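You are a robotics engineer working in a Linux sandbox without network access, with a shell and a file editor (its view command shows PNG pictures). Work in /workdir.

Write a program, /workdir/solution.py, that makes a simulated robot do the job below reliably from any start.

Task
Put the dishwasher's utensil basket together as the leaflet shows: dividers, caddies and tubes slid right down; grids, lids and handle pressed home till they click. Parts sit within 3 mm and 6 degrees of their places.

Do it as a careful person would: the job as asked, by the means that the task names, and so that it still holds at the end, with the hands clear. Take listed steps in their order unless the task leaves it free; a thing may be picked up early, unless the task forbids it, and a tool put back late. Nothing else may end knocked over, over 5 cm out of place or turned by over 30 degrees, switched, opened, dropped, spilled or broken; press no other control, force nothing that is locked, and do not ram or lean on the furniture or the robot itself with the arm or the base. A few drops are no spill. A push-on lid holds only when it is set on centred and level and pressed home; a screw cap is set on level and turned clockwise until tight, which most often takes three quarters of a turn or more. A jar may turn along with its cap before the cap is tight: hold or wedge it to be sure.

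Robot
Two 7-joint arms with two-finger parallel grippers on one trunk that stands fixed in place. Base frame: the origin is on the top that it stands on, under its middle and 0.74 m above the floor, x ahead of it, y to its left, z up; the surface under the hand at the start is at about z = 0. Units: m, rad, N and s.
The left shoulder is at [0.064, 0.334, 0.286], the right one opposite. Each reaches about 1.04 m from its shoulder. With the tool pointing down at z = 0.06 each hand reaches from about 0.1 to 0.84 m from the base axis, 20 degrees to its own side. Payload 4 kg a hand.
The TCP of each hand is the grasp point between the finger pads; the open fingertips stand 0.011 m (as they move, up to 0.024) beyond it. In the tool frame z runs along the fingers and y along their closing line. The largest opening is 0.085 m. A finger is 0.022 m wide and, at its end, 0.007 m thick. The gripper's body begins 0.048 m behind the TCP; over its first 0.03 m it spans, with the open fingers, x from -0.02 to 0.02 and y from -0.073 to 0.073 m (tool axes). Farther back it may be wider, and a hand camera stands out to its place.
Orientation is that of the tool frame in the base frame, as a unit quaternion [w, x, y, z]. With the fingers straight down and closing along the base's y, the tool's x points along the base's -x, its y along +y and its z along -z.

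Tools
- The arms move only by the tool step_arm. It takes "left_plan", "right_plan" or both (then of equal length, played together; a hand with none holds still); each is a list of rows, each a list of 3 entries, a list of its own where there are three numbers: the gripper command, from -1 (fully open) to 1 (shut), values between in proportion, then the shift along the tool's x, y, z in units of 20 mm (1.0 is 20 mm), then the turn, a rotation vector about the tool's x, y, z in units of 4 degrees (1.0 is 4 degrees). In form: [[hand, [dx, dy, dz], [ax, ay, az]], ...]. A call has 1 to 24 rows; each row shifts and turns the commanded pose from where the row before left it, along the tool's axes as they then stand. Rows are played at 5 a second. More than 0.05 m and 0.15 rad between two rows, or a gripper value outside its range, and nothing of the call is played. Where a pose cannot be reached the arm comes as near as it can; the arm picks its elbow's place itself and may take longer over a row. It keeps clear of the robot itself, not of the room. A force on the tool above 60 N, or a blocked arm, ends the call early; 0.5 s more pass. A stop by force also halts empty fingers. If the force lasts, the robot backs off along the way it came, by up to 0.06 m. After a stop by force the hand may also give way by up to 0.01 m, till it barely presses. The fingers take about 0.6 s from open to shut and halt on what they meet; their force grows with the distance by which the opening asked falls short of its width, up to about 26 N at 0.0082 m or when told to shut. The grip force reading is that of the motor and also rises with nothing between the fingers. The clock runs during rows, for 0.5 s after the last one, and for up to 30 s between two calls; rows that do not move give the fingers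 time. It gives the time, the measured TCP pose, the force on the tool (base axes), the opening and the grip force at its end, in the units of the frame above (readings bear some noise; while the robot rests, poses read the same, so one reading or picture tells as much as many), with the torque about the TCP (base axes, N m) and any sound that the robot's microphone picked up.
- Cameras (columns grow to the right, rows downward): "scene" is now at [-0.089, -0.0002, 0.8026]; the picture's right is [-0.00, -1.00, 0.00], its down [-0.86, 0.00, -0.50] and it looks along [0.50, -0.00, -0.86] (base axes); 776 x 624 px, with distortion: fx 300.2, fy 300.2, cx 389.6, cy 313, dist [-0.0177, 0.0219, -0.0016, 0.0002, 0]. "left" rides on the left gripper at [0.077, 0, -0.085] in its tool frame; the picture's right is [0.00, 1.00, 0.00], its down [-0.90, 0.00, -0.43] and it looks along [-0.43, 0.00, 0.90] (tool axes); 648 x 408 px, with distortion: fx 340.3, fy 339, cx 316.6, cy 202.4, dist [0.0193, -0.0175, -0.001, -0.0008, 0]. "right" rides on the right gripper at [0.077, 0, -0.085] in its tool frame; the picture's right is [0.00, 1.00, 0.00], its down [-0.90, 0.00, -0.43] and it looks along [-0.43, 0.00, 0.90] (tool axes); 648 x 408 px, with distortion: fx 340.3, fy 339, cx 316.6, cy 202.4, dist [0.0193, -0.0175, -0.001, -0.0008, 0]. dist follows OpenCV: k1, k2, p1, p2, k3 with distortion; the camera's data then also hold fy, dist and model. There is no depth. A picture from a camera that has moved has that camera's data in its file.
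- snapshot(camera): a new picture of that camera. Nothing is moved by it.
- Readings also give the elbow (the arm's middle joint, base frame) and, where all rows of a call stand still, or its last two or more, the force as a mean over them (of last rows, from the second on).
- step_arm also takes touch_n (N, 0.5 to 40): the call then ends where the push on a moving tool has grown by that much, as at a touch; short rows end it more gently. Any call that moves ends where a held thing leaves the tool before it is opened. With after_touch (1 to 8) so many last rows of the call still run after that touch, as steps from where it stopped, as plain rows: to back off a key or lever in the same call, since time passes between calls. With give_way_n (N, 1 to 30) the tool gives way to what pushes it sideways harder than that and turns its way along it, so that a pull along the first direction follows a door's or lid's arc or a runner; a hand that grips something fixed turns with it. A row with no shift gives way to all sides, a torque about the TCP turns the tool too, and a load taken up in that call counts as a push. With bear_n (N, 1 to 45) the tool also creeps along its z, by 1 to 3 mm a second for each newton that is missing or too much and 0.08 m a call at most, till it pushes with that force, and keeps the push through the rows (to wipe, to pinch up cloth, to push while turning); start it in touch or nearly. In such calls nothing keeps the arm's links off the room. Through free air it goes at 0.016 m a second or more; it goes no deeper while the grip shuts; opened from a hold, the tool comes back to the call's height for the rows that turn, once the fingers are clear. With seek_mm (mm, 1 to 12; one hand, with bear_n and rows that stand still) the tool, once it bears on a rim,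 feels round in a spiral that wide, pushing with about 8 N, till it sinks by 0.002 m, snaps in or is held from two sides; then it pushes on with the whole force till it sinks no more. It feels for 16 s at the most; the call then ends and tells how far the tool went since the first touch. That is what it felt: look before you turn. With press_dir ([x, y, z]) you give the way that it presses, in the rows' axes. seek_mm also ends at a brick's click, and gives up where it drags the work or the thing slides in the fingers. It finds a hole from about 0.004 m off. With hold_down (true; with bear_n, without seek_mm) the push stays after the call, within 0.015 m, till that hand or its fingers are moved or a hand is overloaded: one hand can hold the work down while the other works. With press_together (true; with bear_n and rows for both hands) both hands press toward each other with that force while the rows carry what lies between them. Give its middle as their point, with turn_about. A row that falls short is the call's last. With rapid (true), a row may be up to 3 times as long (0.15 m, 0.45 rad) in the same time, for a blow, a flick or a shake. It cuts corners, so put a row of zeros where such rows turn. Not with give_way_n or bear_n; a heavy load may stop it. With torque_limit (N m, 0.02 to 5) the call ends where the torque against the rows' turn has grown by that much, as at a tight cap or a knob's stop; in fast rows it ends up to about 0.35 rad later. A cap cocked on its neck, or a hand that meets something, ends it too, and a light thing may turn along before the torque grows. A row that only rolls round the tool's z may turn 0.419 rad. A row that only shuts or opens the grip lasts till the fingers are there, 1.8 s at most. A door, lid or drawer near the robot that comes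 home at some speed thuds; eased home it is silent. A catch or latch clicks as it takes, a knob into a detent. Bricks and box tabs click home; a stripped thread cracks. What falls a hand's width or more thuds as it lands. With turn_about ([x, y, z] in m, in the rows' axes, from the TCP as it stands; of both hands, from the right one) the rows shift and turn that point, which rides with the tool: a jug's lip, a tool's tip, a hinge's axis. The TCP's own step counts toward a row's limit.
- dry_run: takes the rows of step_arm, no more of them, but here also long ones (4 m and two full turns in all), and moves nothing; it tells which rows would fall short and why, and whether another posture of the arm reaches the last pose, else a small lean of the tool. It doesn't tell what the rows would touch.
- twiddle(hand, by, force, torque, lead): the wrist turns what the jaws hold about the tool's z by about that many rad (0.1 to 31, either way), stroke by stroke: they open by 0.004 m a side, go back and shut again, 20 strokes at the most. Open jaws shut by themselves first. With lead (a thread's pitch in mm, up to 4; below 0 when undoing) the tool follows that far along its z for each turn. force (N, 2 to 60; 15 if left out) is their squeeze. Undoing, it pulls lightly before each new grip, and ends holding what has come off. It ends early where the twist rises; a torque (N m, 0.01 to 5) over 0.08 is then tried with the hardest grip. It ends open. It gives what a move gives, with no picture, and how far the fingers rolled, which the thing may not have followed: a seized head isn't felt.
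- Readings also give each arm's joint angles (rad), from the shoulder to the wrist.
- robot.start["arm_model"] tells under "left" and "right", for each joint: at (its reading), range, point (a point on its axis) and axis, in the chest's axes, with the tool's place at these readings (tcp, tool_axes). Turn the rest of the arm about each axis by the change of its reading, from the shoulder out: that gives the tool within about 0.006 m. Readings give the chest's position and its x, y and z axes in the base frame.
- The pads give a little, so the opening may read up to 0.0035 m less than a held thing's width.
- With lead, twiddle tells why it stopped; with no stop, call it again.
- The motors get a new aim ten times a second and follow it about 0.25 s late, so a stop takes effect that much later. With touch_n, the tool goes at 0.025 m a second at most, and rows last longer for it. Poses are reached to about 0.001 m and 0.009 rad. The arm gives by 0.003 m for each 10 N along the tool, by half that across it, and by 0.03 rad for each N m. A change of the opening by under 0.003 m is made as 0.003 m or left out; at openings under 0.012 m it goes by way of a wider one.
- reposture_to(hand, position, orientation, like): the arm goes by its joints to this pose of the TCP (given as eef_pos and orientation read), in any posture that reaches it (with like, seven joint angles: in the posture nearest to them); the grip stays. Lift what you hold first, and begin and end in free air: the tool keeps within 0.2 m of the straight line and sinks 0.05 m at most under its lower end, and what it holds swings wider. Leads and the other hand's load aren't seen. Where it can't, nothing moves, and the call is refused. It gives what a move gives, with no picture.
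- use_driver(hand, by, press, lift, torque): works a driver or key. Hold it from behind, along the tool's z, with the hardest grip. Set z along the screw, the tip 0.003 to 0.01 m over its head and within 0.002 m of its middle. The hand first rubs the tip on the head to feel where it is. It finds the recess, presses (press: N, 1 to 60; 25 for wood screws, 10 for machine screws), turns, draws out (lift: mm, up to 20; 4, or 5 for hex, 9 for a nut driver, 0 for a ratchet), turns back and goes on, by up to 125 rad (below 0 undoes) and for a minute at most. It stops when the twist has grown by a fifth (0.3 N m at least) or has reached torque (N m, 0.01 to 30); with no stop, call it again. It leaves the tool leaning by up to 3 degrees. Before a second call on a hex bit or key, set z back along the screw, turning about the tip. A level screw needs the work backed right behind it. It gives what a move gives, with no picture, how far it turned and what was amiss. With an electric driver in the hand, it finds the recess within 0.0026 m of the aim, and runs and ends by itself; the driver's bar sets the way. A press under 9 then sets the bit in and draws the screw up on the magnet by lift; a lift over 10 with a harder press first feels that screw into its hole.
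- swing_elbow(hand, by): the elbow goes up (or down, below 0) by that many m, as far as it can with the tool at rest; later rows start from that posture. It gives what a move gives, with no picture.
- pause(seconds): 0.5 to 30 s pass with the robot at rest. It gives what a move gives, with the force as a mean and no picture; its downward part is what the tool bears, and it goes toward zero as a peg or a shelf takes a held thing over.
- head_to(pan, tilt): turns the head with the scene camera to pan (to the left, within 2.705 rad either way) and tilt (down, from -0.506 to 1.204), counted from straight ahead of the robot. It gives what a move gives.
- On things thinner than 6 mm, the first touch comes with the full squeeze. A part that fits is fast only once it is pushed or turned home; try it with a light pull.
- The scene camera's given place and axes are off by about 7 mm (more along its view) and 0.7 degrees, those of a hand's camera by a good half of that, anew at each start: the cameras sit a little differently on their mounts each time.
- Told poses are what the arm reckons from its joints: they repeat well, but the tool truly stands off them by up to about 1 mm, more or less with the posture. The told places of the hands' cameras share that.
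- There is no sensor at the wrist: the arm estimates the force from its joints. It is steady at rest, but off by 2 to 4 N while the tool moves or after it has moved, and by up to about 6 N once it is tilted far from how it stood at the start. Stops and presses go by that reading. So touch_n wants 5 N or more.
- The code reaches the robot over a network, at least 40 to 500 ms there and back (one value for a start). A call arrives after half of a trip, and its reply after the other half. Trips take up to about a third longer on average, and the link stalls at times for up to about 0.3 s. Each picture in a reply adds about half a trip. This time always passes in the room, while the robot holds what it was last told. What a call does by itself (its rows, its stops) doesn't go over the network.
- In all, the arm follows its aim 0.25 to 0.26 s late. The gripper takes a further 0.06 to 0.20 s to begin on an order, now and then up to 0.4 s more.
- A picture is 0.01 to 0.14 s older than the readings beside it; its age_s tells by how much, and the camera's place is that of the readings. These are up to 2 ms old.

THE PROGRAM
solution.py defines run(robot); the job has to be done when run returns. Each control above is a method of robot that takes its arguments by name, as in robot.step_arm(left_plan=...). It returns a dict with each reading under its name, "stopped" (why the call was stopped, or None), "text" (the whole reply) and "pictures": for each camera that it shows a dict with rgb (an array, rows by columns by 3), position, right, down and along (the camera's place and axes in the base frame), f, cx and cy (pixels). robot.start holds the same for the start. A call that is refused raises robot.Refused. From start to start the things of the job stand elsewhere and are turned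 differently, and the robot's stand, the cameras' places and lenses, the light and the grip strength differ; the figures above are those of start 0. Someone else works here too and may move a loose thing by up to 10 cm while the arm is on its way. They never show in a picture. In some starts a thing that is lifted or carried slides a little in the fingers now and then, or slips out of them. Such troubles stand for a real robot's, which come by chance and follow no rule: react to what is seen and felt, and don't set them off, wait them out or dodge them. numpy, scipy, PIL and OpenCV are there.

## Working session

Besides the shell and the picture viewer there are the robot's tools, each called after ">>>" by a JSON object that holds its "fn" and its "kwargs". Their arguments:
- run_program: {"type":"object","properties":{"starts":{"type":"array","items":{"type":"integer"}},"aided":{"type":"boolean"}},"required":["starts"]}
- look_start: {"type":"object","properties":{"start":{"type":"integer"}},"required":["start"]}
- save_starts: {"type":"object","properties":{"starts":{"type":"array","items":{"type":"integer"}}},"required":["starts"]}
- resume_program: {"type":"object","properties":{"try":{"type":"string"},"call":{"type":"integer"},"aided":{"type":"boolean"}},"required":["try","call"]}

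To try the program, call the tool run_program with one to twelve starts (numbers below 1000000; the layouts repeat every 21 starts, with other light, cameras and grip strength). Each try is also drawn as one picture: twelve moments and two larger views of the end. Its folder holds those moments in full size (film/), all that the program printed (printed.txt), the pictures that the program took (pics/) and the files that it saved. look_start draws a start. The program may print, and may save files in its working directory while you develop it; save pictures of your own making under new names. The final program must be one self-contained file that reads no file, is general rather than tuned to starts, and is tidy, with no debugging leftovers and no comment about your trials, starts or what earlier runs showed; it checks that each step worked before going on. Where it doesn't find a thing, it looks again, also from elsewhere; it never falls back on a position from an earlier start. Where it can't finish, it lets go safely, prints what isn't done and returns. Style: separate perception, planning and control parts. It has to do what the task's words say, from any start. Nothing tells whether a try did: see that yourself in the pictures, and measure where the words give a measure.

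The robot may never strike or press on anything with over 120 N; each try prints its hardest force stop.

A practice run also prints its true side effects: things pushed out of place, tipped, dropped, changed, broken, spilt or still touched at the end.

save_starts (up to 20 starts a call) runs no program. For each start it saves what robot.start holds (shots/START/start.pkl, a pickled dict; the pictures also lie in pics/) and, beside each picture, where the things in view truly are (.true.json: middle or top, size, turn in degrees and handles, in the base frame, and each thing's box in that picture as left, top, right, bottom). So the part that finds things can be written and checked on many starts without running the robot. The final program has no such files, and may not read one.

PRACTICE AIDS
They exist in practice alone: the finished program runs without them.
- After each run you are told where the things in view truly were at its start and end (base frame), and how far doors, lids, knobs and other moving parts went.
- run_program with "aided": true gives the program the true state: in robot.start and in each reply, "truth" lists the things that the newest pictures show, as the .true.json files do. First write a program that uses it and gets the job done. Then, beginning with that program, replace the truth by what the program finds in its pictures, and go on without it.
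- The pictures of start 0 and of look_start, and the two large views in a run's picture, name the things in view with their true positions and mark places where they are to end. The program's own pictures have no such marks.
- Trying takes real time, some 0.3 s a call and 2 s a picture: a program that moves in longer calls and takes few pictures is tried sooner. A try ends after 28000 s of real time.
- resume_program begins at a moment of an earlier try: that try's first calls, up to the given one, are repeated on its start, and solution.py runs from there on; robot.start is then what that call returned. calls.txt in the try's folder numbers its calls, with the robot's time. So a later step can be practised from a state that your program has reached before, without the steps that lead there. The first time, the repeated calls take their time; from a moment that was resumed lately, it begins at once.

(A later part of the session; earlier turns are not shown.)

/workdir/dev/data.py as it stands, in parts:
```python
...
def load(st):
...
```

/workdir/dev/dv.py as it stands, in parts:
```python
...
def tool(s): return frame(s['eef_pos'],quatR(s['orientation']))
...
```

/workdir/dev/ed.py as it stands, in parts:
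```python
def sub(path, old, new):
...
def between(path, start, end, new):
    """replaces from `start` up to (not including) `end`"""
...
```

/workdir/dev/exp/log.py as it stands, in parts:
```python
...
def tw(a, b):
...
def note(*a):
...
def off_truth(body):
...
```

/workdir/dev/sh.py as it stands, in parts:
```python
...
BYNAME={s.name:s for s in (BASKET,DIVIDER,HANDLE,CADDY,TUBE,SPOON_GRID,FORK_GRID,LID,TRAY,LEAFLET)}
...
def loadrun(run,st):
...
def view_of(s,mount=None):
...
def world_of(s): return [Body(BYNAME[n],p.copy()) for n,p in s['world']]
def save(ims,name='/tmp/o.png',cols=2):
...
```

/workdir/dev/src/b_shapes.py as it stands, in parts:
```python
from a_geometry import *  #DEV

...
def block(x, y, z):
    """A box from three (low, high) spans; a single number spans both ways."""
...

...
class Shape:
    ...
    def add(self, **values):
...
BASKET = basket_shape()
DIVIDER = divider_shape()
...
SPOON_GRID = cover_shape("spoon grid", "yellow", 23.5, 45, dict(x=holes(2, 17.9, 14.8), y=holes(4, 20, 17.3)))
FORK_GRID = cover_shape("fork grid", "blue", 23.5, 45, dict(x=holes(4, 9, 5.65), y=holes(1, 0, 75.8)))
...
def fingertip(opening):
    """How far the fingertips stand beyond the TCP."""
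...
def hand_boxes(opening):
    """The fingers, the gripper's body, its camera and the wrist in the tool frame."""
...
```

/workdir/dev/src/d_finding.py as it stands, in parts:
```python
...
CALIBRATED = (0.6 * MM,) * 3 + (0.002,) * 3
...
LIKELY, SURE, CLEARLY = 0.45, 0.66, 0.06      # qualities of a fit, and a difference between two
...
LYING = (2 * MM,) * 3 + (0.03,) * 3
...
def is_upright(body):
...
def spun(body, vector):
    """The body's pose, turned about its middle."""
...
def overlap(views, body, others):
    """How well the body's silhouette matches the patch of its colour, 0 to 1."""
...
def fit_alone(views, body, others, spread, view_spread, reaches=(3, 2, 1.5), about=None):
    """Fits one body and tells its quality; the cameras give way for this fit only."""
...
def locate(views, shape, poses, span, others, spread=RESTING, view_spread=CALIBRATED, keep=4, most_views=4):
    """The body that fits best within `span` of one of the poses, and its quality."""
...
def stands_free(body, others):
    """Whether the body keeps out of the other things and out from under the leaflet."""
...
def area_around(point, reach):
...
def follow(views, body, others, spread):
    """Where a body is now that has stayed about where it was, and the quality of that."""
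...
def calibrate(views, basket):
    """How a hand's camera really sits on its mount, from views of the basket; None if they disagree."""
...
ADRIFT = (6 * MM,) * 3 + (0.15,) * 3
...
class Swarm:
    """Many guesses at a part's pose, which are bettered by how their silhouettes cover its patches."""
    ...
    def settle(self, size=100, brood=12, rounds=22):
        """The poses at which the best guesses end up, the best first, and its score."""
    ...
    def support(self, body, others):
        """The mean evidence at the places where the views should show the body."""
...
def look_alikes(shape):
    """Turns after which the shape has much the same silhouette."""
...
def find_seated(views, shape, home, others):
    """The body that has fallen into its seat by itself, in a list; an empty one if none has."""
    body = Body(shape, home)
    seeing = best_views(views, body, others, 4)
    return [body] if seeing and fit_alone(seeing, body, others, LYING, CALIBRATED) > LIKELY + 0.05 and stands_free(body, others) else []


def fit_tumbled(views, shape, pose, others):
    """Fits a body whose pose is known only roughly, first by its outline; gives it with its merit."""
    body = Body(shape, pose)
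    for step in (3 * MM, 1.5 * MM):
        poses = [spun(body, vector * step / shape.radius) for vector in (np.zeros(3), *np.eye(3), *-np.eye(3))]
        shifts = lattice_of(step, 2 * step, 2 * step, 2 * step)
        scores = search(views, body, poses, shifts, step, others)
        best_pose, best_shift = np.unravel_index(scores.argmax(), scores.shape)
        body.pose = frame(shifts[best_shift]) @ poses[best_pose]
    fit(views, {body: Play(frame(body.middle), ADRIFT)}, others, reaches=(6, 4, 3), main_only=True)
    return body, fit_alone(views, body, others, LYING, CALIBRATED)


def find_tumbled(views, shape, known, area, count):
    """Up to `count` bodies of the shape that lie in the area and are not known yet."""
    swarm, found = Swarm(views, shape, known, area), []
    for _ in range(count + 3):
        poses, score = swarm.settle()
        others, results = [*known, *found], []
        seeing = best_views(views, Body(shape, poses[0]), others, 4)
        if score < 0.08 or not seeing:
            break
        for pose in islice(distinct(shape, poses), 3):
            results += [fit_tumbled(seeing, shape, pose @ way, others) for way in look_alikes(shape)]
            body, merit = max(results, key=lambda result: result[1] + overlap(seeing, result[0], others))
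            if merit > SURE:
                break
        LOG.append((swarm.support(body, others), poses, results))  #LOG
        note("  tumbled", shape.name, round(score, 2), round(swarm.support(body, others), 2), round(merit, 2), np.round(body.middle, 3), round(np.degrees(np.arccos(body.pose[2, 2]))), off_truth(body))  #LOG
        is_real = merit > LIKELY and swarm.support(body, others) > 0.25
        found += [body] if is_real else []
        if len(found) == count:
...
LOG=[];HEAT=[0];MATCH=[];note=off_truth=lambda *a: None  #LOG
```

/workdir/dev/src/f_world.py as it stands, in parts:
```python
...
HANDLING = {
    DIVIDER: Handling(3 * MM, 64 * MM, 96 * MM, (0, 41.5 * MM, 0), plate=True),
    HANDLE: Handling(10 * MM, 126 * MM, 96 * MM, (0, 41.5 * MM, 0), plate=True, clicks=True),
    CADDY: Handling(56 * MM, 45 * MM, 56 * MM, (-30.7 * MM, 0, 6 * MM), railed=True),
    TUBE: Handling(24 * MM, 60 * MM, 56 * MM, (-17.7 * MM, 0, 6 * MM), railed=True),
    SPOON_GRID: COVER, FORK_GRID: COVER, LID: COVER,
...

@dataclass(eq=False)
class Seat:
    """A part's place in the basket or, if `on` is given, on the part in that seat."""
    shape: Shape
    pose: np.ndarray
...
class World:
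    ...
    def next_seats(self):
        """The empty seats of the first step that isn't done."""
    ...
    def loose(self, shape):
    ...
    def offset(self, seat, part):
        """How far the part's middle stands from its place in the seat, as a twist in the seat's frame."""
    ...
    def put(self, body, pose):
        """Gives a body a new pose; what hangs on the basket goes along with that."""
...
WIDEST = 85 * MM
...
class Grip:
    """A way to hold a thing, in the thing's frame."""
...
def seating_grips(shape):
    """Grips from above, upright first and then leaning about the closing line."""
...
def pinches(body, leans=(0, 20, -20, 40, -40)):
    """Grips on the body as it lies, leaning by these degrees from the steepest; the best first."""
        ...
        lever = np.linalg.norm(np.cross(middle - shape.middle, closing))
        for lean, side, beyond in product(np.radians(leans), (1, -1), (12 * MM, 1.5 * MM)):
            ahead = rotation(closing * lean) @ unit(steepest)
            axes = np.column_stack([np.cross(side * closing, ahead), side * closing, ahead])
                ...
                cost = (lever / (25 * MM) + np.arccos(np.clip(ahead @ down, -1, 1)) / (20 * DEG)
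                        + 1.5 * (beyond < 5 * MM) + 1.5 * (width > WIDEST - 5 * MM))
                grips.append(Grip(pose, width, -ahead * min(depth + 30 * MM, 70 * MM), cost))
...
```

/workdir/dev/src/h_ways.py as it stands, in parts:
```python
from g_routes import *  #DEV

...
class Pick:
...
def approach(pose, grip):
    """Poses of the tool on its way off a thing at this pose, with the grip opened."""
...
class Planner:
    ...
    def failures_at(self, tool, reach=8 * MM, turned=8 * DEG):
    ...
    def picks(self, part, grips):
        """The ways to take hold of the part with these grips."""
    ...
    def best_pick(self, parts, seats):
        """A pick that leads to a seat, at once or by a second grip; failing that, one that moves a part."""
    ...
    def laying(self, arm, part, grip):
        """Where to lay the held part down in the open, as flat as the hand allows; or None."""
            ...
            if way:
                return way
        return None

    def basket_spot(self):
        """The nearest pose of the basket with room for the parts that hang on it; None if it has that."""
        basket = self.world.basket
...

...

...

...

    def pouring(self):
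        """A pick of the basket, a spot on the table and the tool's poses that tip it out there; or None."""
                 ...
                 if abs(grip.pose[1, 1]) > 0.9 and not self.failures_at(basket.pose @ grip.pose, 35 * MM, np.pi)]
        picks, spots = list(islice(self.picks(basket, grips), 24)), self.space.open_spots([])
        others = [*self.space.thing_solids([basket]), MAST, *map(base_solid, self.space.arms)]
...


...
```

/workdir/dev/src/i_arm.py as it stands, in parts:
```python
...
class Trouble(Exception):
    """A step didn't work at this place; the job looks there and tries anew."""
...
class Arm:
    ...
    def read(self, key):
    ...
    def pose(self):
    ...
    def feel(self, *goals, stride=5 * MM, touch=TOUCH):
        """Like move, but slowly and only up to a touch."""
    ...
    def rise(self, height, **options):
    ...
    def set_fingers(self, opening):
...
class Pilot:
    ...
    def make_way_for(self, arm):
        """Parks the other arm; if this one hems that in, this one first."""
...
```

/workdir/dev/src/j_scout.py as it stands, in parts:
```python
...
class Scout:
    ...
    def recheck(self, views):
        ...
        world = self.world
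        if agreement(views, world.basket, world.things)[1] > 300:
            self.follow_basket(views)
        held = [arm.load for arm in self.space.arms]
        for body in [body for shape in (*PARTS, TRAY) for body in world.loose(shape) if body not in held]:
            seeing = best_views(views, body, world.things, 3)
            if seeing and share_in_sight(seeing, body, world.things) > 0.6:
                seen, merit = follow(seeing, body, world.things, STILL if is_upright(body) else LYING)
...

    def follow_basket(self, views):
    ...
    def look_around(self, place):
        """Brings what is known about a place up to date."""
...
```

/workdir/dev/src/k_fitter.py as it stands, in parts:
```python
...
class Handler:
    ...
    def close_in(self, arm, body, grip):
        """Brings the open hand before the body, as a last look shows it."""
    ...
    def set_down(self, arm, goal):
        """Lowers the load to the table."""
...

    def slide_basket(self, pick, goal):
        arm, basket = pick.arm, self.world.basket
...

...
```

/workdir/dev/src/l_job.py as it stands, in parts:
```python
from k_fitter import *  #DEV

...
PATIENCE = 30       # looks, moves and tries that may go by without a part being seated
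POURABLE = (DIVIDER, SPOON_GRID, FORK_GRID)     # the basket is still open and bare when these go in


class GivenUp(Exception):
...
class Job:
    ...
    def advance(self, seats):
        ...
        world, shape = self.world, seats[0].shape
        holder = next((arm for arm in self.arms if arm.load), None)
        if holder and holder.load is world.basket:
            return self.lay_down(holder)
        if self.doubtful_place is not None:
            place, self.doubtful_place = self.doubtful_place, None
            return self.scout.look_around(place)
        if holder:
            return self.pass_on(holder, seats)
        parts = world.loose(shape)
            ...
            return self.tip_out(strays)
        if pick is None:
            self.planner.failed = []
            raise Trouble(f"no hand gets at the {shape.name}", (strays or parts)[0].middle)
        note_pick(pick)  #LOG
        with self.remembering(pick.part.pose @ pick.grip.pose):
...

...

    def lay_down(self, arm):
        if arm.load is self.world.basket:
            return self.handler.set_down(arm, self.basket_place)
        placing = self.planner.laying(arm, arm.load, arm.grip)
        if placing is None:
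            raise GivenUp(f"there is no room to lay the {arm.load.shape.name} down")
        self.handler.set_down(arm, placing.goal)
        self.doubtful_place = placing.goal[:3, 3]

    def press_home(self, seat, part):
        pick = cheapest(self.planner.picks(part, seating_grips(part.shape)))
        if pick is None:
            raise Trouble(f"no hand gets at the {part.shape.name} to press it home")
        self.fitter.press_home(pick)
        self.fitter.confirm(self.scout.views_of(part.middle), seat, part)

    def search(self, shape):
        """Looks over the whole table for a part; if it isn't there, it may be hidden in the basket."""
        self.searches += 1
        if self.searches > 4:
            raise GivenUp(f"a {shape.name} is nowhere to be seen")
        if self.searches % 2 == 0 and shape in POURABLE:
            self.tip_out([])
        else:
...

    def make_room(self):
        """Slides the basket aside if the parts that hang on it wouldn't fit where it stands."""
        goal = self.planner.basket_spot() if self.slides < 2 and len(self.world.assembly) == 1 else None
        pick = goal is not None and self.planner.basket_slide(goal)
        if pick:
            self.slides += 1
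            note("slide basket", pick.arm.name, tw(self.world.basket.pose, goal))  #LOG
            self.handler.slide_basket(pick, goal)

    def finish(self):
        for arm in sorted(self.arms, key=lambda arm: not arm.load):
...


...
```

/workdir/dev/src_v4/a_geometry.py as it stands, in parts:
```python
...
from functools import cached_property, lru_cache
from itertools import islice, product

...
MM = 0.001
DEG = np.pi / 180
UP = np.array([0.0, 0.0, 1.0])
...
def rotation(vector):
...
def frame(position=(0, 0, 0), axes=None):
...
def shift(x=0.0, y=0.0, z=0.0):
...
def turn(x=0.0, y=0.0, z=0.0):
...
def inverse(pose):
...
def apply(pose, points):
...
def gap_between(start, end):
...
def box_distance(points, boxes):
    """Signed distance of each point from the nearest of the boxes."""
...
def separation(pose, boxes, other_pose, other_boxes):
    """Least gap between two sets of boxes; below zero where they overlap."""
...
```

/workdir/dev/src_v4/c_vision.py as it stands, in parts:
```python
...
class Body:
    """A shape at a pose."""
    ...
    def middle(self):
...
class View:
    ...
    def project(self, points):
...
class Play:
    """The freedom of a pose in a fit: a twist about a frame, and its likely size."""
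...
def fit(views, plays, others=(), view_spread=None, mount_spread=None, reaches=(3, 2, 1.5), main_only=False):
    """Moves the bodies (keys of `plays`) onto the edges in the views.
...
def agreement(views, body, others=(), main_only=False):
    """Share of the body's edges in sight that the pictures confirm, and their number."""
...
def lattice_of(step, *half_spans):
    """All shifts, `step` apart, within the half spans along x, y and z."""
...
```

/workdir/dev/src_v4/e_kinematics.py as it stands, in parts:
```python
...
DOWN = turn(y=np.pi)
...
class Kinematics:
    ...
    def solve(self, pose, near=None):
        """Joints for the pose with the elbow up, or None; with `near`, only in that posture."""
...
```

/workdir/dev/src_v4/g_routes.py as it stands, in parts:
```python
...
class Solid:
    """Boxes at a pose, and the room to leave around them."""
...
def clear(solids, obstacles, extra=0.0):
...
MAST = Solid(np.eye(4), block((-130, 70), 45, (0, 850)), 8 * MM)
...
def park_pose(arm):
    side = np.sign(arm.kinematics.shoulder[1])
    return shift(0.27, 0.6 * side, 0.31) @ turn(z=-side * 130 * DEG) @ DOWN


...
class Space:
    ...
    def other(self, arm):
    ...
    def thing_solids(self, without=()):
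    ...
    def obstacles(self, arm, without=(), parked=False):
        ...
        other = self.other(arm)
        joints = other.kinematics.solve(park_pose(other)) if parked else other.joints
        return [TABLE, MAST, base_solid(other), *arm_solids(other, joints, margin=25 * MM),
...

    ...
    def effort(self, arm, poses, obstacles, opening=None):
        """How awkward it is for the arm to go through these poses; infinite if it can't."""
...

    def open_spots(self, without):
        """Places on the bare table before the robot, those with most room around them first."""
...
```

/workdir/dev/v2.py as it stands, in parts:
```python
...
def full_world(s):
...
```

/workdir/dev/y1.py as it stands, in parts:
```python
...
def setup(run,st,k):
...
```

View /tmp/o.png

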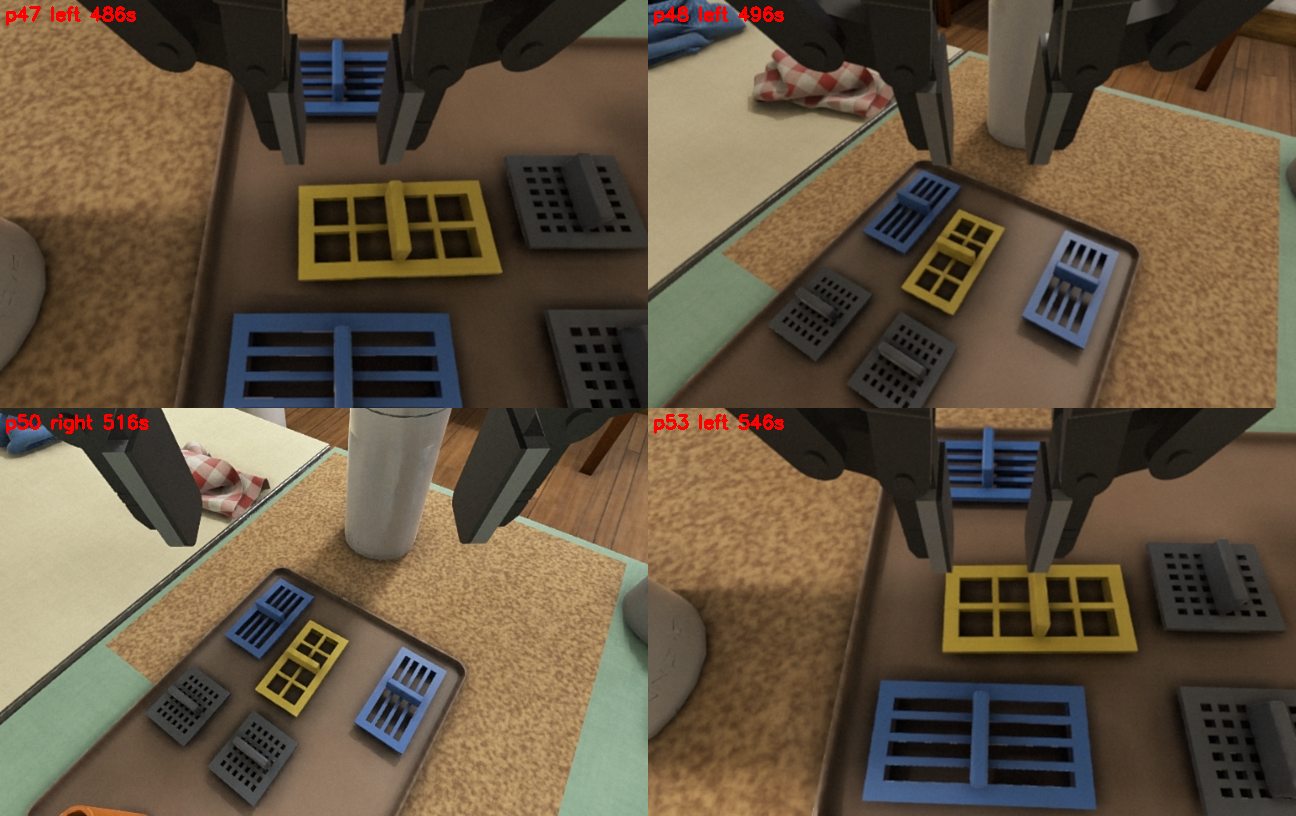

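```bash
cd /workdir/dev; cat > /tmp/e.py <<'E'
import sys; sys.path.insert(0,'/workdir/dev')
from ed import *
between('d_finding','def follow(views','def calibrate(','''def follow(views, body, others, spread):
    """Where a body is now that has stayed about where it was, and the quality of that."""
    others, best = [other for other in others if other is not body], Body(body.shape, body.pose)
    merit = fit_alone(views, best, others, spread, CALIBRATED, (3, 3, 2, 1.5))
    for span, widest_turn in ((14 * MM, 12), (40 * MM, 30)):
        if merit < SURE:
            poses = [spun(body, (0, 0, yaw * DEG)) for yaw in np.linspace(-widest_turn, widest_turn, 9)]
            farther, farther_merit = locate(views, body.shape, poses, span, others, spread)
            if farther_merit > merit + CLEARLY and stands_free(farther, others):
                best, merit = farther, farther_merit
    return best, merit


''')
E
python3 /tmp/e.py; cat w1.py | head -40; python3 - <<'E'
import pickle
d=pickle.load(open('/workdir/runs/022_start19/shots.pkl','rb'))
print([t for t in d['shots'][46]['truth'] if 'divider' in t['name']][:2])
E
grep -h DROP ../runs/016_start1/log.txt | head -3 | cut -c1-260
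```

```text
"""offline test of find_tumbled: w1.py start [first picture ...]"""
from v2 import *
import re,d_finding
NAMES = {'divider': 'basket divider', 'handle': 'basket handle', 'caddy lid': 'caddy lid', 'tube': 'chopstick tube', 'fork grid': 'fork grid', 'spoon grid': 'spoon grid', 'caddy': 'side caddy'}
def cases(st,run=16):
    sh=loadrun(run,st)
    for l in open(f'/workdir/runs/{run:03d}_start{st}/log.txt'):
        m=re.search(r'DROP (.*?) (\d+) (\d) (\[.*?\])',l)
        if m:
            n,c=int(m[2]),int(m[3]); shape=BYNAME[m[1]]; spot=np.array(eval(m[4])); W=world_of(sh[n])
            truth={tuple(t['centre']):t for s in sh[n:n+c] for t in s['truth'] if t['name']==NAMES[shape.name]}.values()
            truth=[t for t in truth if all(np.linalg.norm(b.middle-t['centre'])>8*MM for b in W if b.shape is shape) and np.abs(t['centre'][:2]-spot).max()<0.2]
            yield n,shape,[view_of(s) for s in sh[n:n+c]],W,spot,truth
def err(body,truth):
    if not truth: return 'none'
    t=min(truth,key=lambda t:np.linalg.norm(body.middle-t['centre']))
    return f"{np.linalg.norm(body.middle-t['centre'])/MM:.0f}mm/{np.degrees(np.arccos(np.clip(body.pose[2,2],-1,1)))-t['tilt']:.0f}"
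if __name__=='__main__':
  st=int(sys.argv[1]); only=list(map(int,sys.argv[2:])); ims=[]
  for n,shape,views,W,spot,truth in cases(st):
    if only and n not in only: continue
    LOG.clear(); t0=time.process_time()
    found=find_tumbled(views,shape,W,area_around(spot,0.2),max(1,len(truth)))
    inb=['B' if box_distance(apply(inverse(W[0].pose),np.array([t['centre']])),BASKET.bounds[None])[0]<0 else '' for t in truth]
    print(st,n,shape.name,[f"{i}z{t['centre'][2]/MM:.0f}t{t['tilt']}" for t,i in zip(truth,inb)],'found',[err(b,truth) for b in found],'|',
          ' ; '.join(f"{s:.2f} {err(Body(shape,p[0]),truth)} "+' '.join(f"{m:.2f}:{err(b,truth)}" for b,m in sorted(r,key=lambda x:-x[1])[:2]) for s,p,r in LOG),f'{time.process_time()-t0:.0f}s',flush=True)
    if only:
        for s,p,r in LOG[:2]:
            b=max(r,key=lambda x:x[1])[0] if r else Body(shape,p[0])
            ims+=[draw(v,[b],W,sc=3) for v in views[:4]]
  if only: save(ims,cols=4)
[{'name': 'basket divider', 'centre': [0.516, 0.179, 0.027], 'size': [0.003, 0.083, 0.096], 'yaw': -176.0, 'tilt': 123, 'foot_top_z': [0.0, 0.054]}, {'name': 'basket divider', 'centre': [0.438, 0.081, 0.052], 'size': [0.003, 0.083, 0.096], 'yaw': 96.0, 'tilt': 0, 'foot_top_z': [0.004, 0.1]}]
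 226.4 c81 p22 DROP handle 19 4 [0.391, 0.296] ([0.439, 0.232, 0.003], 1.0, 89)
 288.6 c110 p27 DROP tube 24 4 [0.487, 0.103] ([0.457, 0.076, 0.016], 133.0, 90)
 350.2 c138 p32 DROP tube 29 4 [0.461, -0.036] ([0.47, 0.026, 0.02], 11.0, 90)
```

```bash
cd /workdir/dev; cat > z0.py <<'E'
"""builds the list of look-around cases with a missing part"""
from v2 import *
import re,glob
NAMES = {'divider': 'basket divider', 'handle': 'basket handle', 'caddy lid': 'caddy lid', 'tube': 'chopstick tube', 'fork grid': 'fork grid', 'spoon grid': 'spoon grid', 'caddy': 'side caddy'}
def truth_of(sh,ks,W,shape,spot):
    T={tuple(np.round(t['centre'],2)):t for k in ks for t in sh[k]['truth'] or [] if t['name']==NAMES[shape.name]}.values()
    seated=[Body(p,W[0].pose@q) for p,q in W[0].shape.pieces]
    return [t for t in T if all(np.linalg.norm(b.middle-t['centre'])>6*MM for b in W+seated if b.shape is shape) and np.abs(t['centre'][:2]-spot).max()<0.2]
def load_case(c):
    run,st,ks,name,spot=c[:5]; sh=loadrun(run,st); shape=BYNAME[name]
    w=full_world(sh[ks[-1]]) if run!=16 else None; W=w.things if w else world_of(sh[ks[0]])
    if w:
        nxt=sh[min(ks[-1]+1,len(sh)-1)]; 
        if gap_between(nxt['world'][0][1],w.basket.pose)[0]<0.12: w.put(w.basket,nxt['world'][0][1])
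        allT=[t for k in ks for t in sh[k]['truth'] if t['name']==NAMES[name]]
        W=[b for b in W if b.shape is not shape or b in w.assembly or np.abs(b.middle[:2]-spot).max()>0.25 or any(np.linalg.norm(b.middle-t['centre'])<4*MM for t in allT) and is_upright(b)]
    return shape,[view_of(sh[k]) for k in ks],W,np.array(spot),truth_of(sh,ks,W,shape,np.array(spot))
if __name__=='__main__':
  cases=[]
  for d in sorted(glob.glob('/workdir/runs/0*')):
    run,st=map(int,re.findall(r'(\d+)_start(\d+)',d)[0])
    if run<16 or run in (18,19) or not os.path.exists(d+'/shots.pkl'): continue
    sh=loadrun(run,st); seen=set(); last=None
    for l in open(d+'/log.txt'):
        m=re.search(r'DROP (.*?) (\d+) (\d) (\[.*?\])',l)
        if m: cases.append((run,st,list(range(int(m[2]),int(m[2])+int(m[3]))),m[1],eval(m[4]))); continue
        m=re.search(r' p(\d+) +tumbled ([a-z ]+?) \d',l)
        if m and run!=16 and (m[1],m[2]) not in seen:
            seen.add((m[1],m[2])); k=int(m[1]); ks=list(range(k-3,k+1))
            vs=[view_of(sh[j]) for j in ks]
            A=sum(np.eye(3)-np.outer(a,a) for v in vs for a in [v.pose[:3,2]]); b=sum((np.eye(3)-np.outer(a,a))@v.pose[:3,3] for v in vs for a in [v.pose[:3,2]])
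            if len({sh[j]['cam'] for j in ks})>1 or np.ptp([v.tool[2,3] for v in vs])<0.002 and abs(vs[0].tool[2,3]-0.32)<0.003: continue
            c=(run,st,ks,m[2],np.linalg.solve(A,b)[:2].tolist())
            T=load_case(c)[4]; key=[np.round(t['centre'],2).tolist() for t in T]
            if T and (key!=last or run==22): cases.append(c)
            last=key
  pickle.dump(cases,open('cases.pkl','wb')); print(len(cases),[sum(c[3]==n for c in cases) for n in NAMES])
E
sed -i '1a import os' z0.py; python3 z0.py
cat > z1.py <<'E'
"""z1.py part-name-or-all half : offline find_tumbled on cases.pkl"""
from z0 import *
import d_finding
def err(body,truth):
    if not truth: return 999
    return min(np.linalg.norm(body.middle-t['centre']) for t in truth)/MM
cases=pickle.load(open('cases.pkl','rb')); sel=sys.argv[1]; half=int(sys.argv[2])
todo=[i for i,c in enumerate(cases) if sel in ('all',c[3]) or str(i) in sel.split(',')]
for i in todo[half::2] if half<2 else todo:
    c=cases[i]; shape,views,W,spot,truth=load_case(c); LOG.clear(); t0=time.process_time()
    found=find_tumbled(views,shape,W,area_around(spot,0.2),max(1,len(truth)))
    inb=['B' if box_distance(apply(inverse(W[0].pose),np.array([t['centre']])),BASKET.bounds[None])[0]<0 else '' for t in truth]
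    es=[err(b,truth) for b in found]; verdict='WRONG' if any(e>4 for e in es) else 'ok' if len(es)==len(truth) else 'MISS'
    print(verdict,i,c[0],c[1],c[2][0],shape.name,' '.join(f"{i}z{t['centre'][2]/MM:.0f}t{t['tilt']}" for t,i in zip(truth,inb)),'|',
          ' ; '.join(f"sup{s:.2f} rough{err(Body(shape,p[0]),truth):.0f} "+' '.join(f"{m:.2f}:{err(b,truth):.0f}" for b,m in sorted(r,key=lambda x:-x[1])[:2]) for s,p,r in LOG[:2]),f'{time.process_time()-t0:.0f}s',flush=True)
E
cat > z1.sh <<'E'
#!/bin/bash
export OMP_NUM_THREADS=1 OPENBLAS_NUM_THREADS=1
python3 z1.py "$1" 0 > /tmp/z0.txt 2>&1 & python3 z1.py "$1" 1 > /tmp/z1.txt 2>&1; wait
cat /tmp/z0.txt /tmp/z1.txt | sort -k2 -n > /tmp/z.txt; grep -v "^ok" /tmp/z.txt; grep -c "^ok" /tmp/z.txt; awk '{s+=$NF} END {print s/NR " s each"}' /tmp/z.txt
E
chmod +x z1.sh; ./z1.sh all
```

```text
80 [39, 4, 8, 10, 6, 8, 5]
WRONG 2 16 1 29 tube Bz16t90 Bz20t90 | sup0.62 rough35 0.53:30 0.52:30 ; sup0.57 rough4 0.72:7 0.68:7 23s
WRONG 9 16 1 64 spoon grid Bz17t160 z17t0 | sup0.81 rough3 0.76:1 0.63:6 ; sup0.85 rough18 0.61:10 0.59:6 6s
WRONG 10 16 1 69 fork grid z27t24 | sup0.39 rough23 0.59:8 0.53:17 4s
WRONG 14 16 2 34 divider Bz35t51 | sup0.88 rough12 0.75:6 0.62:6 3s
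WRONG 15 16 2 39 divider Bz49t95 Bz35t51 | sup0.77 rough17 0.52:12 0.46:6 ; sup0.46 rough71 0.45:67 0.33:68 12s
MISS 17 16 2 49 caddy z31t90 Bz87t26 | sup0.90 rough5 0.77:1 0.73:7 ; sup0.78 rough10 0.44:3 0.43:3 44s
MISS 18 16 2 54 caddy lid z113t0 | sup0.59 rough205 0.41:209 0.38:208 8s
MISS 19 16 2 59 caddy lid z30t45 z113t0 | sup0.82 rough3 0.71:1 0.52:5 5s
MISS 50 20 14 37 divider Bz52t0 | sup0.27 rough7 0.44:8 0.40:8 8s
MISS 53 21 16 25 divider Bz52t0 | sup0.29 rough59 0.40:52 0.40:60 9s
WRONG 54 21 16 50 divider Bz52t6 | sup0.20 rough41 0.30:35 0.28:36 ; sup0.29 rough84 0.56:83 0.55:84 12s
MISS 56 21 17 88 divider Bz48t53 | sup0.33 rough37 0.40:39 0.39:39 9s
MISS 57 21 17 140 divider Bz48t53 | sup0.36 rough36 0.38:36 0.37:30 ; sup-0.03 rough55 0.36:54 0.35:53 16s
MISS 58 21 17 204 divider Bz48t53 | sup0.44 rough45 0.41:20 0.40:23 9s
WRONG 60 21 18 23 divider Bz50t19 | sup0.55 rough14 0.61:13 0.58:9 7s
WRONG 66 21 19 122 divider Bz35t51 | sup0.57 rough21 0.67:14 0.46:13 4s
MISS 67 22 16 29 divider Bz49t41 | sup0.80 rough18 0.45:15 0.44:13 ; sup0.18 rough104 0.35:103 0.35:97 22s
WRONG 68 22 16 45 divider Bz50t70 | sup0.78 rough19 0.49:7 0.47:8 7s
MISS 76 22 19 44 divider z27t123 | sup0.25 rough9 0.38:13 0.37:16 7s
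MISS 77 22 19 74 divider z1t90 | sup0.61 rough59 0.38:46 0.38:46 7s
60
7.725 s each
```

```bash
cd /workdir/dev; cat > /tmp/e.py <<'E'
import sys; sys.path.insert(0,'/workdir/dev')
from ed import *
between('d_finding','def fit_tumbled(','def find_tumbled(','''def fit_tumbled(views, shape, pose, others, steps):
    """Fits a body whose pose is known only roughly, first by its outline; gives it with its merit."""
    body = Body(shape, pose)
    for step in steps:
        poses = [spun(body, vector * step / shape.radius) for vector in (np.zeros(3), *np.eye(3), *-np.eye(3))]
        shifts = lattice_of(step, 2 * step, 2 * step, 2 * step)
        scores = search(views, body, poses, shifts, step, others)
        best_pose, best_shift = np.unravel_index(scores.argmax(), scores.shape)
        body.pose = frame(shifts[best_shift]) @ poses[best_pose]
    fit(views, {body: Play(frame(body.middle), ADRIFT)}, others, reaches=(6, 4, 3), main_only=True)
    return body, fit_alone(views, body, others, LYING, CALIBRATED)


''')
sub('d_finding','''            results += [fit_tumbled(seeing, shape, pose @ way, others) for way in look_alikes(shape)]
            body, merit = max(results, key=lambda result: result[1] + overlap(seeing, result[0], others))
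''','''            results += [fit_tumbled(seeing, shape, pose @ way, others, (3 * MM, 1.5 * MM)) for way in look_alikes(shape)]
            body, merit = max(results, key=lambda result: result[1] + overlap(seeing, result[0], others))
            if merit < SURE:
                results += [fit_tumbled(seeing, shape, pose @ way, others, np.array([7, 7, 5, 5, 3, 3, 2, 1.5]) * MM)
                            for way in look_alikes(shape)[:4]]
                body, merit = max(results, key=lambda result: result[1] + overlap(seeing, result[0], others))
''')
E
python3 /tmp/e.py; ./z1.sh 2,9,10,14,15,17,18,19,50,53,54,56,57,58,60,66,67,68,76,77
```

```text
WRONG 2 16 1 29 tube Bz16t90 Bz20t90 | sup0.69 rough35 0.67:1 0.57:10 ; sup0.76 rough8 0.69:6 0.69:7 37s
WRONG 14 16 2 34 divider Bz35t51 | sup0.88 rough12 0.75:6 0.62:6 3s
MISS 15 16 2 39 divider Bz49t95 Bz35t51 | sup0.84 rough17 0.62:1 0.62:1 ; sup0.17 rough71 0.58:68 0.57:68 60s
MISS 17 16 2 49 caddy z31t90 Bz87t26 | sup0.90 rough5 0.77:1 0.73:7 ; sup0.78 rough10 0.44:3 0.43:13 56s
MISS 18 16 2 54 caddy lid z113t0 | sup0.53 rough205 0.42:233 0.42:207 24s
MISS 19 16 2 59 caddy lid z30t45 z113t0 | sup0.82 rough3 0.71:1 0.52:5 5s
WRONG 50 20 14 37 divider Bz52t0 | sup0.34 rough7 0.52:6 0.51:6 21s
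MISS 53 21 16 25 divider Bz52t0 | sup0.12 rough59 0.40:60 0.40:59 24s
WRONG 54 21 16 50 divider Bz52t6 | sup0.35 rough41 0.40:67 0.36:10 ; sup0.44 rough84 0.65:83 0.56:83 33s
MISS 56 21 17 88 divider Bz48t53 | sup0.42 rough37 0.41:23 0.41:36 24s
MISS 57 21 17 140 divider Bz48t53 | sup0.36 rough36 0.40:46 0.39:47 ; sup-0.07 rough55 0.38:50 0.38:46 44s
MISS 58 21 17 204 divider Bz48t53 | sup0.46 rough45 0.42:20 0.41:29 24s
WRONG 60 21 18 23 divider Bz50t19 | sup0.55 rough14 0.61:13 0.58:9 21s
WRONG 66 21 19 122 divider Bz35t51 | sup0.57 rough21 0.67:14 0.46:13 3s
MISS 76 22 19 44 divider z27t123 | sup0.40 rough9 0.40:18 0.38:13 17s
WRONG 77 22 19 74 divider z1t90 | sup0.84 rough59 0.54:46 0.51:31 15s
4
22.4 s each
```

```bash
cd /workdir/dev; grep -n "def draw" -A14 dv.py | head -24; cat > z2.py <<'E'
from z0 import *
import d_finding
cases=pickle.load(open('cases.pkl','rb')); ims=[]
for i in map(int,sys.argv[1:]):
    shape,views,W,spot,truth=load_case(cases[i]); LOG.clear()
    sw=Swarm(views,shape,W,area_around(spot,0.2)); poses,score=sw.settle(); b=Body(shape,poses[0]); c=np.array(truth[0]['centre'])
    row=[]
    for v,m in zip(views,sw.maps):
        u=v.project(c[None])[0].astype(int); im=v.rgb.copy(); e=np.dstack([np.clip(-m,0,1)*120,np.clip(m,0,1)*255,0*m]).astype(np.uint8)
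        for p in v.project(apply(b.pose,shape.outline)): cv2.circle(e,tuple(p.astype(int)),1,(255,255,255),-1)
        for a in (im,e):
            a=np.pad(a,((200,200),(200,200),(0,0))); x,y=np.clip(u,-100,[740,500])+200; row.append(cv2.resize(a[y-85:y+85,x-85:x+85][::-1,::-1],None,fx=1.2,fy=1.2))
    ims+=row
save(ims,cols=8)
E
python3 z2.py 76 60 56 53
```

```text
9:def draw(view,bodies,others=(),sc=3,crop=True,main_only=False,reach=2):
10-    im=cv2.resize(view.rgb,None,fx=sc,fy=sc,interpolation=cv2.INTER_CUBIC); allp=[]
11-    for b in bodies:
12-        e=Edges(view,b,[*others,*bodies],main_only,most=3000); o=e.match(reach); allp.append(e.pixels)
13-        for p,n,d in zip(e.pixels,e.across,o):
14-            t=n[::-1]*(1,-1)*0.8
15-            col=(0,0,255) if np.isnan(d) else (0,255,0) if abs(d)<0.6 else (255,0,0)
16-            cv2.line(im,tuple(np.round(((p-t+.5)*sc-.5)*16).astype(int)),tuple(np.round(((p+t+.5)*sc-.5)*16).astype(int)),col,1,cv2.LINE_AA,4)
17-    allp=np.concatenate(allp) if allp else []
18-    if crop and len(allp):
19-        lo=np.maximum((allp.min(0)-12)*sc,0).astype(int); hi=((allp.max(0)+12)*sc).astype(int); im=im[lo[1]:hi[1],lo[0]:hi[0]]
20-    return np.ascontiguousarray(im[::-1,::-1])
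21-def tw(a,b): 
22-    t=twist_between(a,b); return np.r_[t[:3]/MM,t[3:]/DEG]
```

View /tmp/o.png

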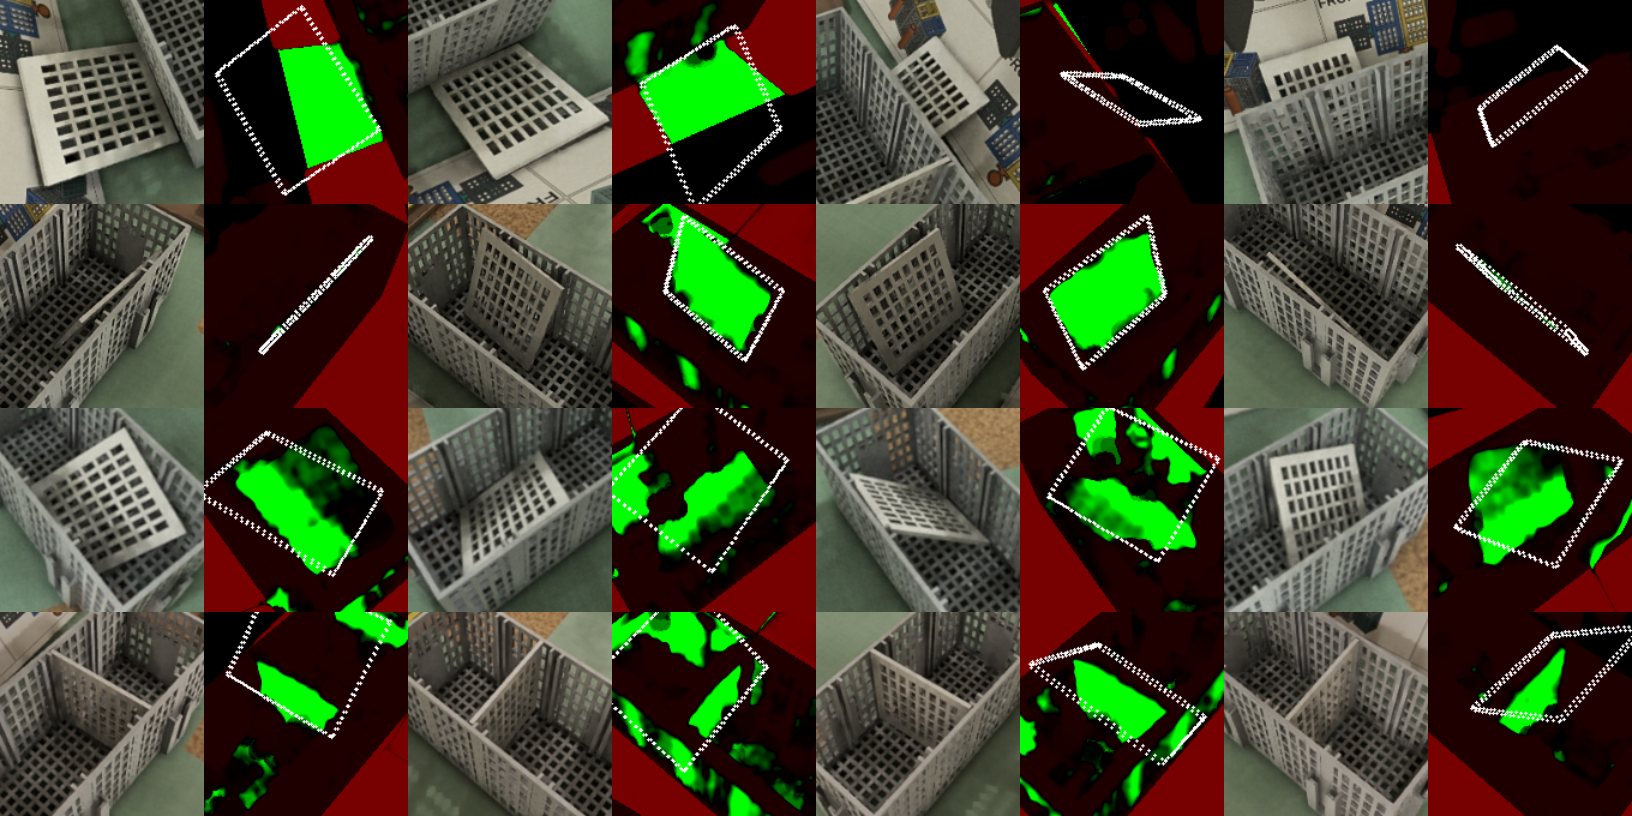

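```bash
cd /workdir/dev; cat > /tmp/e.py <<'E'
import sys; sys.path.insert(0,'/workdir/dev')
from ed import *
# finder: no bodies that pass through known things
sub('d_finding','''        is_real = merit > LIKELY and swarm.support(body, others) > 0.25
''','''        depth = -min(separation(body.pose, shape.hull, other.pose, other.shape.hull) for other in others)
        is_real = merit > LIKELY and swarm.support(body, others) > 0.25 and depth < 4 * MM
''')
sub('d_finding','''    return [body] if seeing and fit_alone(seeing, body, others, LYING, CALIBRATED) > LIKELY + 0.05 and stands_free(body, others) else []
''','''    merit = fit_alone(seeing, body, others, LYING, CALIBRATED) if seeing else 0.0
    note("  seated?", shape.name, round(merit, 2), off_truth(body))  #LOG
    return [body] if merit > LIKELY + 0.13 and stands_free(body, others) else []
''')
# open spots
between('g_routes','    def open_spots(self, without):',None,'''    def openness(self, spots, without):
        """How good these places on the table are to work at: with room around them, and before the robot."""
        others = [*self.thing_solids(without), MAST, *map(base_solid, self.arms)]
        if self.world.basket not in without:
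            others.append(Solid(self.world.basket.pose, block(165, (-80, 50), (0, 100))))
        room = np.min([box_distance(apply(inverse(solid.pose), spots + UP * height), solid.boxes)
                       for solid in others for height in (8 * MM, 40 * MM)], axis=0)
        return np.minimum(room, 0.1) - 0.25 * np.linalg.norm(spots - (0.28, 0.04, 0), axis=1)

    def open_spots(self, without):
        spots = lattice_of(0.03, 0.15, 0.3, 0) + (0.3, 0, 0)
        return spots[np.argsort(-self.openness(spots, without))[:4]]
''')
sub('g_routes','''    return shift(0.27, 0.6 * side, 0.31) @''','''    return shift(0.27, 0.6 * side, 0.41 if arm.load else 0.31) @''')
sub('g_routes','''        joints = other.kinematics.solve(park_pose(other)) if parked else other.joints''','''        joints = other.kinematics.solve(park_pose(other)) if parked else other.joints''')
between('h_ways','    def basket_spot(self):','    def pouring(self):','''    def dragging(self, part):
        """A pick with shut fingers that drags a flat part into the open, and the shift to make; or None."""
        others = [Solid(solid.pose, solid.boxes) for solid in (*self.space.thing_solids([part]), MAST)]
        moves = []
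        for direction in (rotation((0, 0, angle))[:, 0] for angle in np.radians(range(0, 360, 15))):
            steps = (direction * length for length in np.arange(10, 160, 10) * MM)
            moves += takewhile(lambda move: clear([Solid(frame(move + 3 * MM * UP) @ part.pose, part.shape.hull)], others), steps)
        if not moves:
            return None
        move = moves[self.space.openness(part.middle * (1, 1, 0) + moves, [part]).argmax()]
        top = frame(part.middle + UP * (part.shape.bounds[1, 0] + 1 * MM))
        grips = [Grip(inverse(part.pose) @ top @ turn(z=yaw * DEG) @ turn(y=lean * DEG) @ shift(z=11 * MM * abs(np.sin(lean * DEG)))
                      @ DOWN @ shift(z=-fingertip(0)), 0.0, part.pose[2, :3] * 50 * MM, abs(lean) / 20)
                 for lean in (0, 20, -20, 40, -40) for yaw in range(0, 360, 45)]
        for pick in self.picks(part, [grip for grip in grips if not self.failures_at(part.pose @ grip.pose)]):
            if self.can_shift(pick, frame(move) @ part.pose, [part]):
                return pick, move
        return None

    def can_shift(self, pick, goal, without):
        obstacles = self.space.obstacles(pick.arm, without, parked=True)
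        return self.space.effort(pick.arm, approach(goal, pick.grip), obstacles, pick.grip.opening) < 2

    def basket_spots(self, near):
        """Poses of the basket, the nearest first, with room for it and for the parts that will hang on it."""
        world = self.world
        early = [part for shape in INNER_PARTS for part in world.loose(shape)]
        others, in_the_way = self.space.thing_solids([*world.assembly, *early]), self.space.thing_solids(world.assembly)
        needs = []
        for seat in world.seats:
            if HANDLING[seat.shape].railed:
                grip = seating_grips(seat.shape)[0]
                needs += [(seat.pose, seat.shape.bounds), (seat.pose @ grip.pose, hand_boxes(grip.opening))]
        moves = [(*offset[:2], yaw * DEG) for offset in lattice_of(5 * MM, 0.12, 0.09, 0) for yaw in (0, 8, -8, 16, -16)]
        moves.sort(key=lambda move: np.hypot(*move[:2]) + 0.12 * abs(move[2]))
        for extra, (x, y, yaw) in [(1.5 * MM, moves[0]), *product((7 * MM, 2 * MM), moves)]:
            pose = shift(x, y) @ near @ turn(z=yaw) if x or y or yaw else near
            if (clear([Solid(pose, BASKET.bounds)], in_the_way, extra)
                    and clear((Solid(pose @ place, boxes) for place, boxes in needs), others, extra)):
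                yield pose

    def basket_slide(self):
        """A pick with which to slide the basket to where it has room, and that pose; None if it may stay."""
        basket = self.world.basket
        goal = next(self.basket_spots(basket.pose), basket.pose)
        if goal is basket.pose:
            return None
        grips = [grip for grip in pinches(basket, leans=[0]) if abs(grip.pose[1, 1]) > 0.9]
        return next(((pick, goal) for pick in self.picks(basket, grips) if self.can_shift(pick, goal, [basket])), None)

    def basket_return(self, arm, place):
        """Where to stand the held basket: at that place, unless something lies there now."""
        pick = Pick(arm, arm.load, arm.grip, 0.0)
        return next((pose for pose in islice(self.basket_spots(place), 200) if self.can_shift(pick, pose, [])), place)

''')
sub('h_ways','self.space.open_spots([])','self.space.open_spots([basket])')
sub('a_geometry','from itertools import islice, product','from itertools import islice, product, takewhile')
sub('f_world','''

@dataclass(eq=False)
class Seat:''','''INNER_PARTS = (DIVIDER, SPOON_GRID, FORK_GRID)      # these go in while the basket is still open and bare


@dataclass(eq=False)
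class Seat:''')
sub('l_job','''POURABLE = (DIVIDER, SPOON_GRID, FORK_GRID)     # the basket is still open and bare when these go in
''','')
s=open('/workdir/dev/src/l_job.py').read().replace('POURABLE','INNER_PARTS'); open('/workdir/dev/src/l_job.py','w').write(s)
sub('l_job','''        holder = next((arm for arm in self.arms if arm.load), None)
        if holder and holder.load is world.basket:
            return self.lay_down(holder)
        if self.doubtful_place is not None:
            place, self.doubtful_place = self.doubtful_place, None
            return self.scout.look_around(place)
''','''        if self.doubtful_place is not None:
            place, self.doubtful_place = self.doubtful_place, None
            return self.scout.look_around(place)
        holder = next((arm for arm in self.arms if arm.load), None)
''')
sub('l_job','''        if pick is None:
            self.planner.failed = []
            raise Trouble(f"no hand gets at the {shape.name}", (strays or parts)[0].middle)
''','''        if pick is None:
            return self.drag((strays or parts)[0])
''')
between('l_job','    def lay_down(self, arm):','    def press_home','''    def lay_down(self, arm):
        if arm.load is self.world.basket:
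            goal = self.planner.basket_return(arm, self.basket_place)
            note("basket back", tw(self.basket_place, goal))  #LOG
        else:
            goal = self.planner.laying(arm, arm.load, arm.grip)
        if goal is None:
            raise GivenUp(f"there is no room to lay the {arm.load.shape.name} down")
        self.handler.set_down(arm, goal)
        self.doubtful_place = goal[:3, 3]

    def drag(self, part):
        plan = HANDLING[part.shape].plate and abs(part.pose[2, 0]) > 0.8 and self.planner.dragging(part)
        if not plan:
            self.planner.failed = []
            raise Trouble(f"no hand gets at the {part.shape.name}", part.middle)
        pick, move = plan
        note("drag", pick.arm.name, np.round(part.middle, 3), np.round(move, 3), round(pick.cost, 1))  #LOG
        self.planner.failed.append(part.pose @ pick.grip.pose)
        self.doubtful_place = part.middle + move / 2
        self.handler.drag(pick, move)

''')
sub('h_ways','''            if way:
                return way
        return None

    def dragging''','''            if way:
                return way.goal
        return None

    def dragging''')
between('l_job','    def make_room(self):','    def finish(self):','''    def make_room(self):
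        """Slides the basket aside if the parts that hang on it wouldn't fit where it stands."""
        plan = self.slides < 3 and len(self.world.assembly) == 1 and self.planner.basket_slide()
        if plan:
            self.slides += 1
            note("slide basket", plan[0].arm.name, tw(self.world.basket.pose, plan[1]))  #LOG
            self.handler.slide_basket(*plan)

''')
sub('k_fitter','''    def slide_basket(self''','''    def drag(self, pick, move):
        """Bears on a flat part with the shut fingers and draws it along the table."""
        arm, part = pick.arm, pick.part
        self.pilot.make_way_for(arm)
        arm.set_fingers(0)
        self.close_in(arm, part, pick.grip)
        arm.feel(*(shift(z=height) @ part.pose @ pick.grip.pose for height in (8 * MM, -12 * MM)), stride=2 * MM)
        arm.rise(-3 * MM, stride=1 * MM)
        note("  bearing", arm.read("ft_force"))  #LOG
        arm.feel(frame(move) @ arm.aim, touch=20.0)
        note("  bearing", arm.read("ft_force"))  #LOG
        part.pose = frame(move) @ part.pose
        arm.rise(40 * MM)

    def slide_basket(self''')
sub('j_scout','''        if agreement(views, world.basket, world.things)[1] > 300:
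            self.follow_basket(views)
        held = [arm.load for arm in self.space.arms]
''','''        held = [arm.load for arm in self.space.arms]
        if world.basket not in held and agreement(views, world.basket, world.things)[1] > 300:
            self.follow_basket(views)
''')
sub('f_world','''        for lean, side, beyond in product(np.radians(leans), (1, -1), (12 * MM, 1.5 * MM)):
''','''        tight = width > WIDEST - 5 * MM
        for lean, side, beyond in product(np.radians([0] if tight else leans), (1, -1), (12 * MM, 1.5 * MM)):
''')
sub('f_world','''+ 1.5 * (beyond < 5 * MM) + 1.5 * (width > WIDEST - 5 * MM))''','''+ 1.5 * (beyond < 5 * MM) + 1.5 * tight)''')
E
python3 /tmp/e.py; grep -n "def pass_on" -A16 src/l_job.py | head -8
cat > y3.py <<'E'
from y1 import *
sh,w,sp,pl=setup(22,16,100); d=w.loose(DIVIDER)[0]; print(d.middle)
t=time.time(); print(pl.best_pick([d],w.next_seats()),time.time()-t)
t=time.time(); r=pl.dragging(d); print(r and (r[0].arm.name,r[0].cost,r[1]),time.time()-t)
for p in ((0.53,0.1),(0.12,0.0),(0.3,0.42),(0.2,-0.5),(0.05,0.2),(0.33,0.2),(0.5,0.65)):
    d.pose=frame(np.r_[p-d.middle[:2],0])@d.pose
    t=time.time(); k=pl.best_pick([d],w.next_seats()); r=pl.dragging(d); print(p,k and k.arm.name,r and (r[0].arm.name,round(r[0].cost,1),r[1]),round(time.time()-t,1))
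for run,st in ((23,21),(23,34),(23,22),(21,16),(21,17),(18,10)):
    sh,w,sp,pl=setup(run,st,18); t=time.time(); r=pl.basket_slide(); print(st,r and (r[0].arm.name,tw(w.basket.pose,r[1])),round(time.time()-t,1))
E
python3 y3.py
```

```text
95:    def pass_on(self, arm, seats):
96-        """Takes the held part to a seat, or to where it can be gripped better."""
97-        part = arm.load
98-        placing = part.shape is seats[0].shape and self.planner.onward(arm, part, arm.grip, seats)
99-        note_placing(placing)  #LOG
100-        if not placing:
101-            self.lay_down(arm)
102-        elif placing.seat:
[0.1  0.13 0.  ]
None 0.10183978080749512
('right', np.float64(2.5), array([ 0.06, -0.04,  0.  ])) 0.07238554954528809
(0.53, 0.1) left None 1.0
(0.12, 0.0) left ('left', np.float64(1.0), array([0.03, 0.11, 0.  ])) 1.1
(0.3, 0.42) None None 0.1
(0.2, -0.5) None ('right', np.float64(1.9), array([0.1, 0.1, 0. ])) 0.2
(0.05, 0.2) None ('right', np.float64(3.5), array([ 0.11, -0.11,  0.  ])) 0.2
(0.33, 0.2) None None 0.1
(0.5, 0.65) left ('left', np.float64(0.0), array([-0.09,  0.  ,  0.  ])) 0.9
21 ('left', array([-10., -30.,   0.,   0.,   0.,   0.])) 0.9
34 ('left', array([  0., -15.,   0.,   0.,   0.,   0.])) 0.9
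22 None 0.0
16 None 0.0
17 ('left', array([  0., -30.,   0.,   0.,   0.,   0.])) 0.9
10 ('left', array([-20.,  20.,   0.,   0.,   0.,   0.])) 0.9
```

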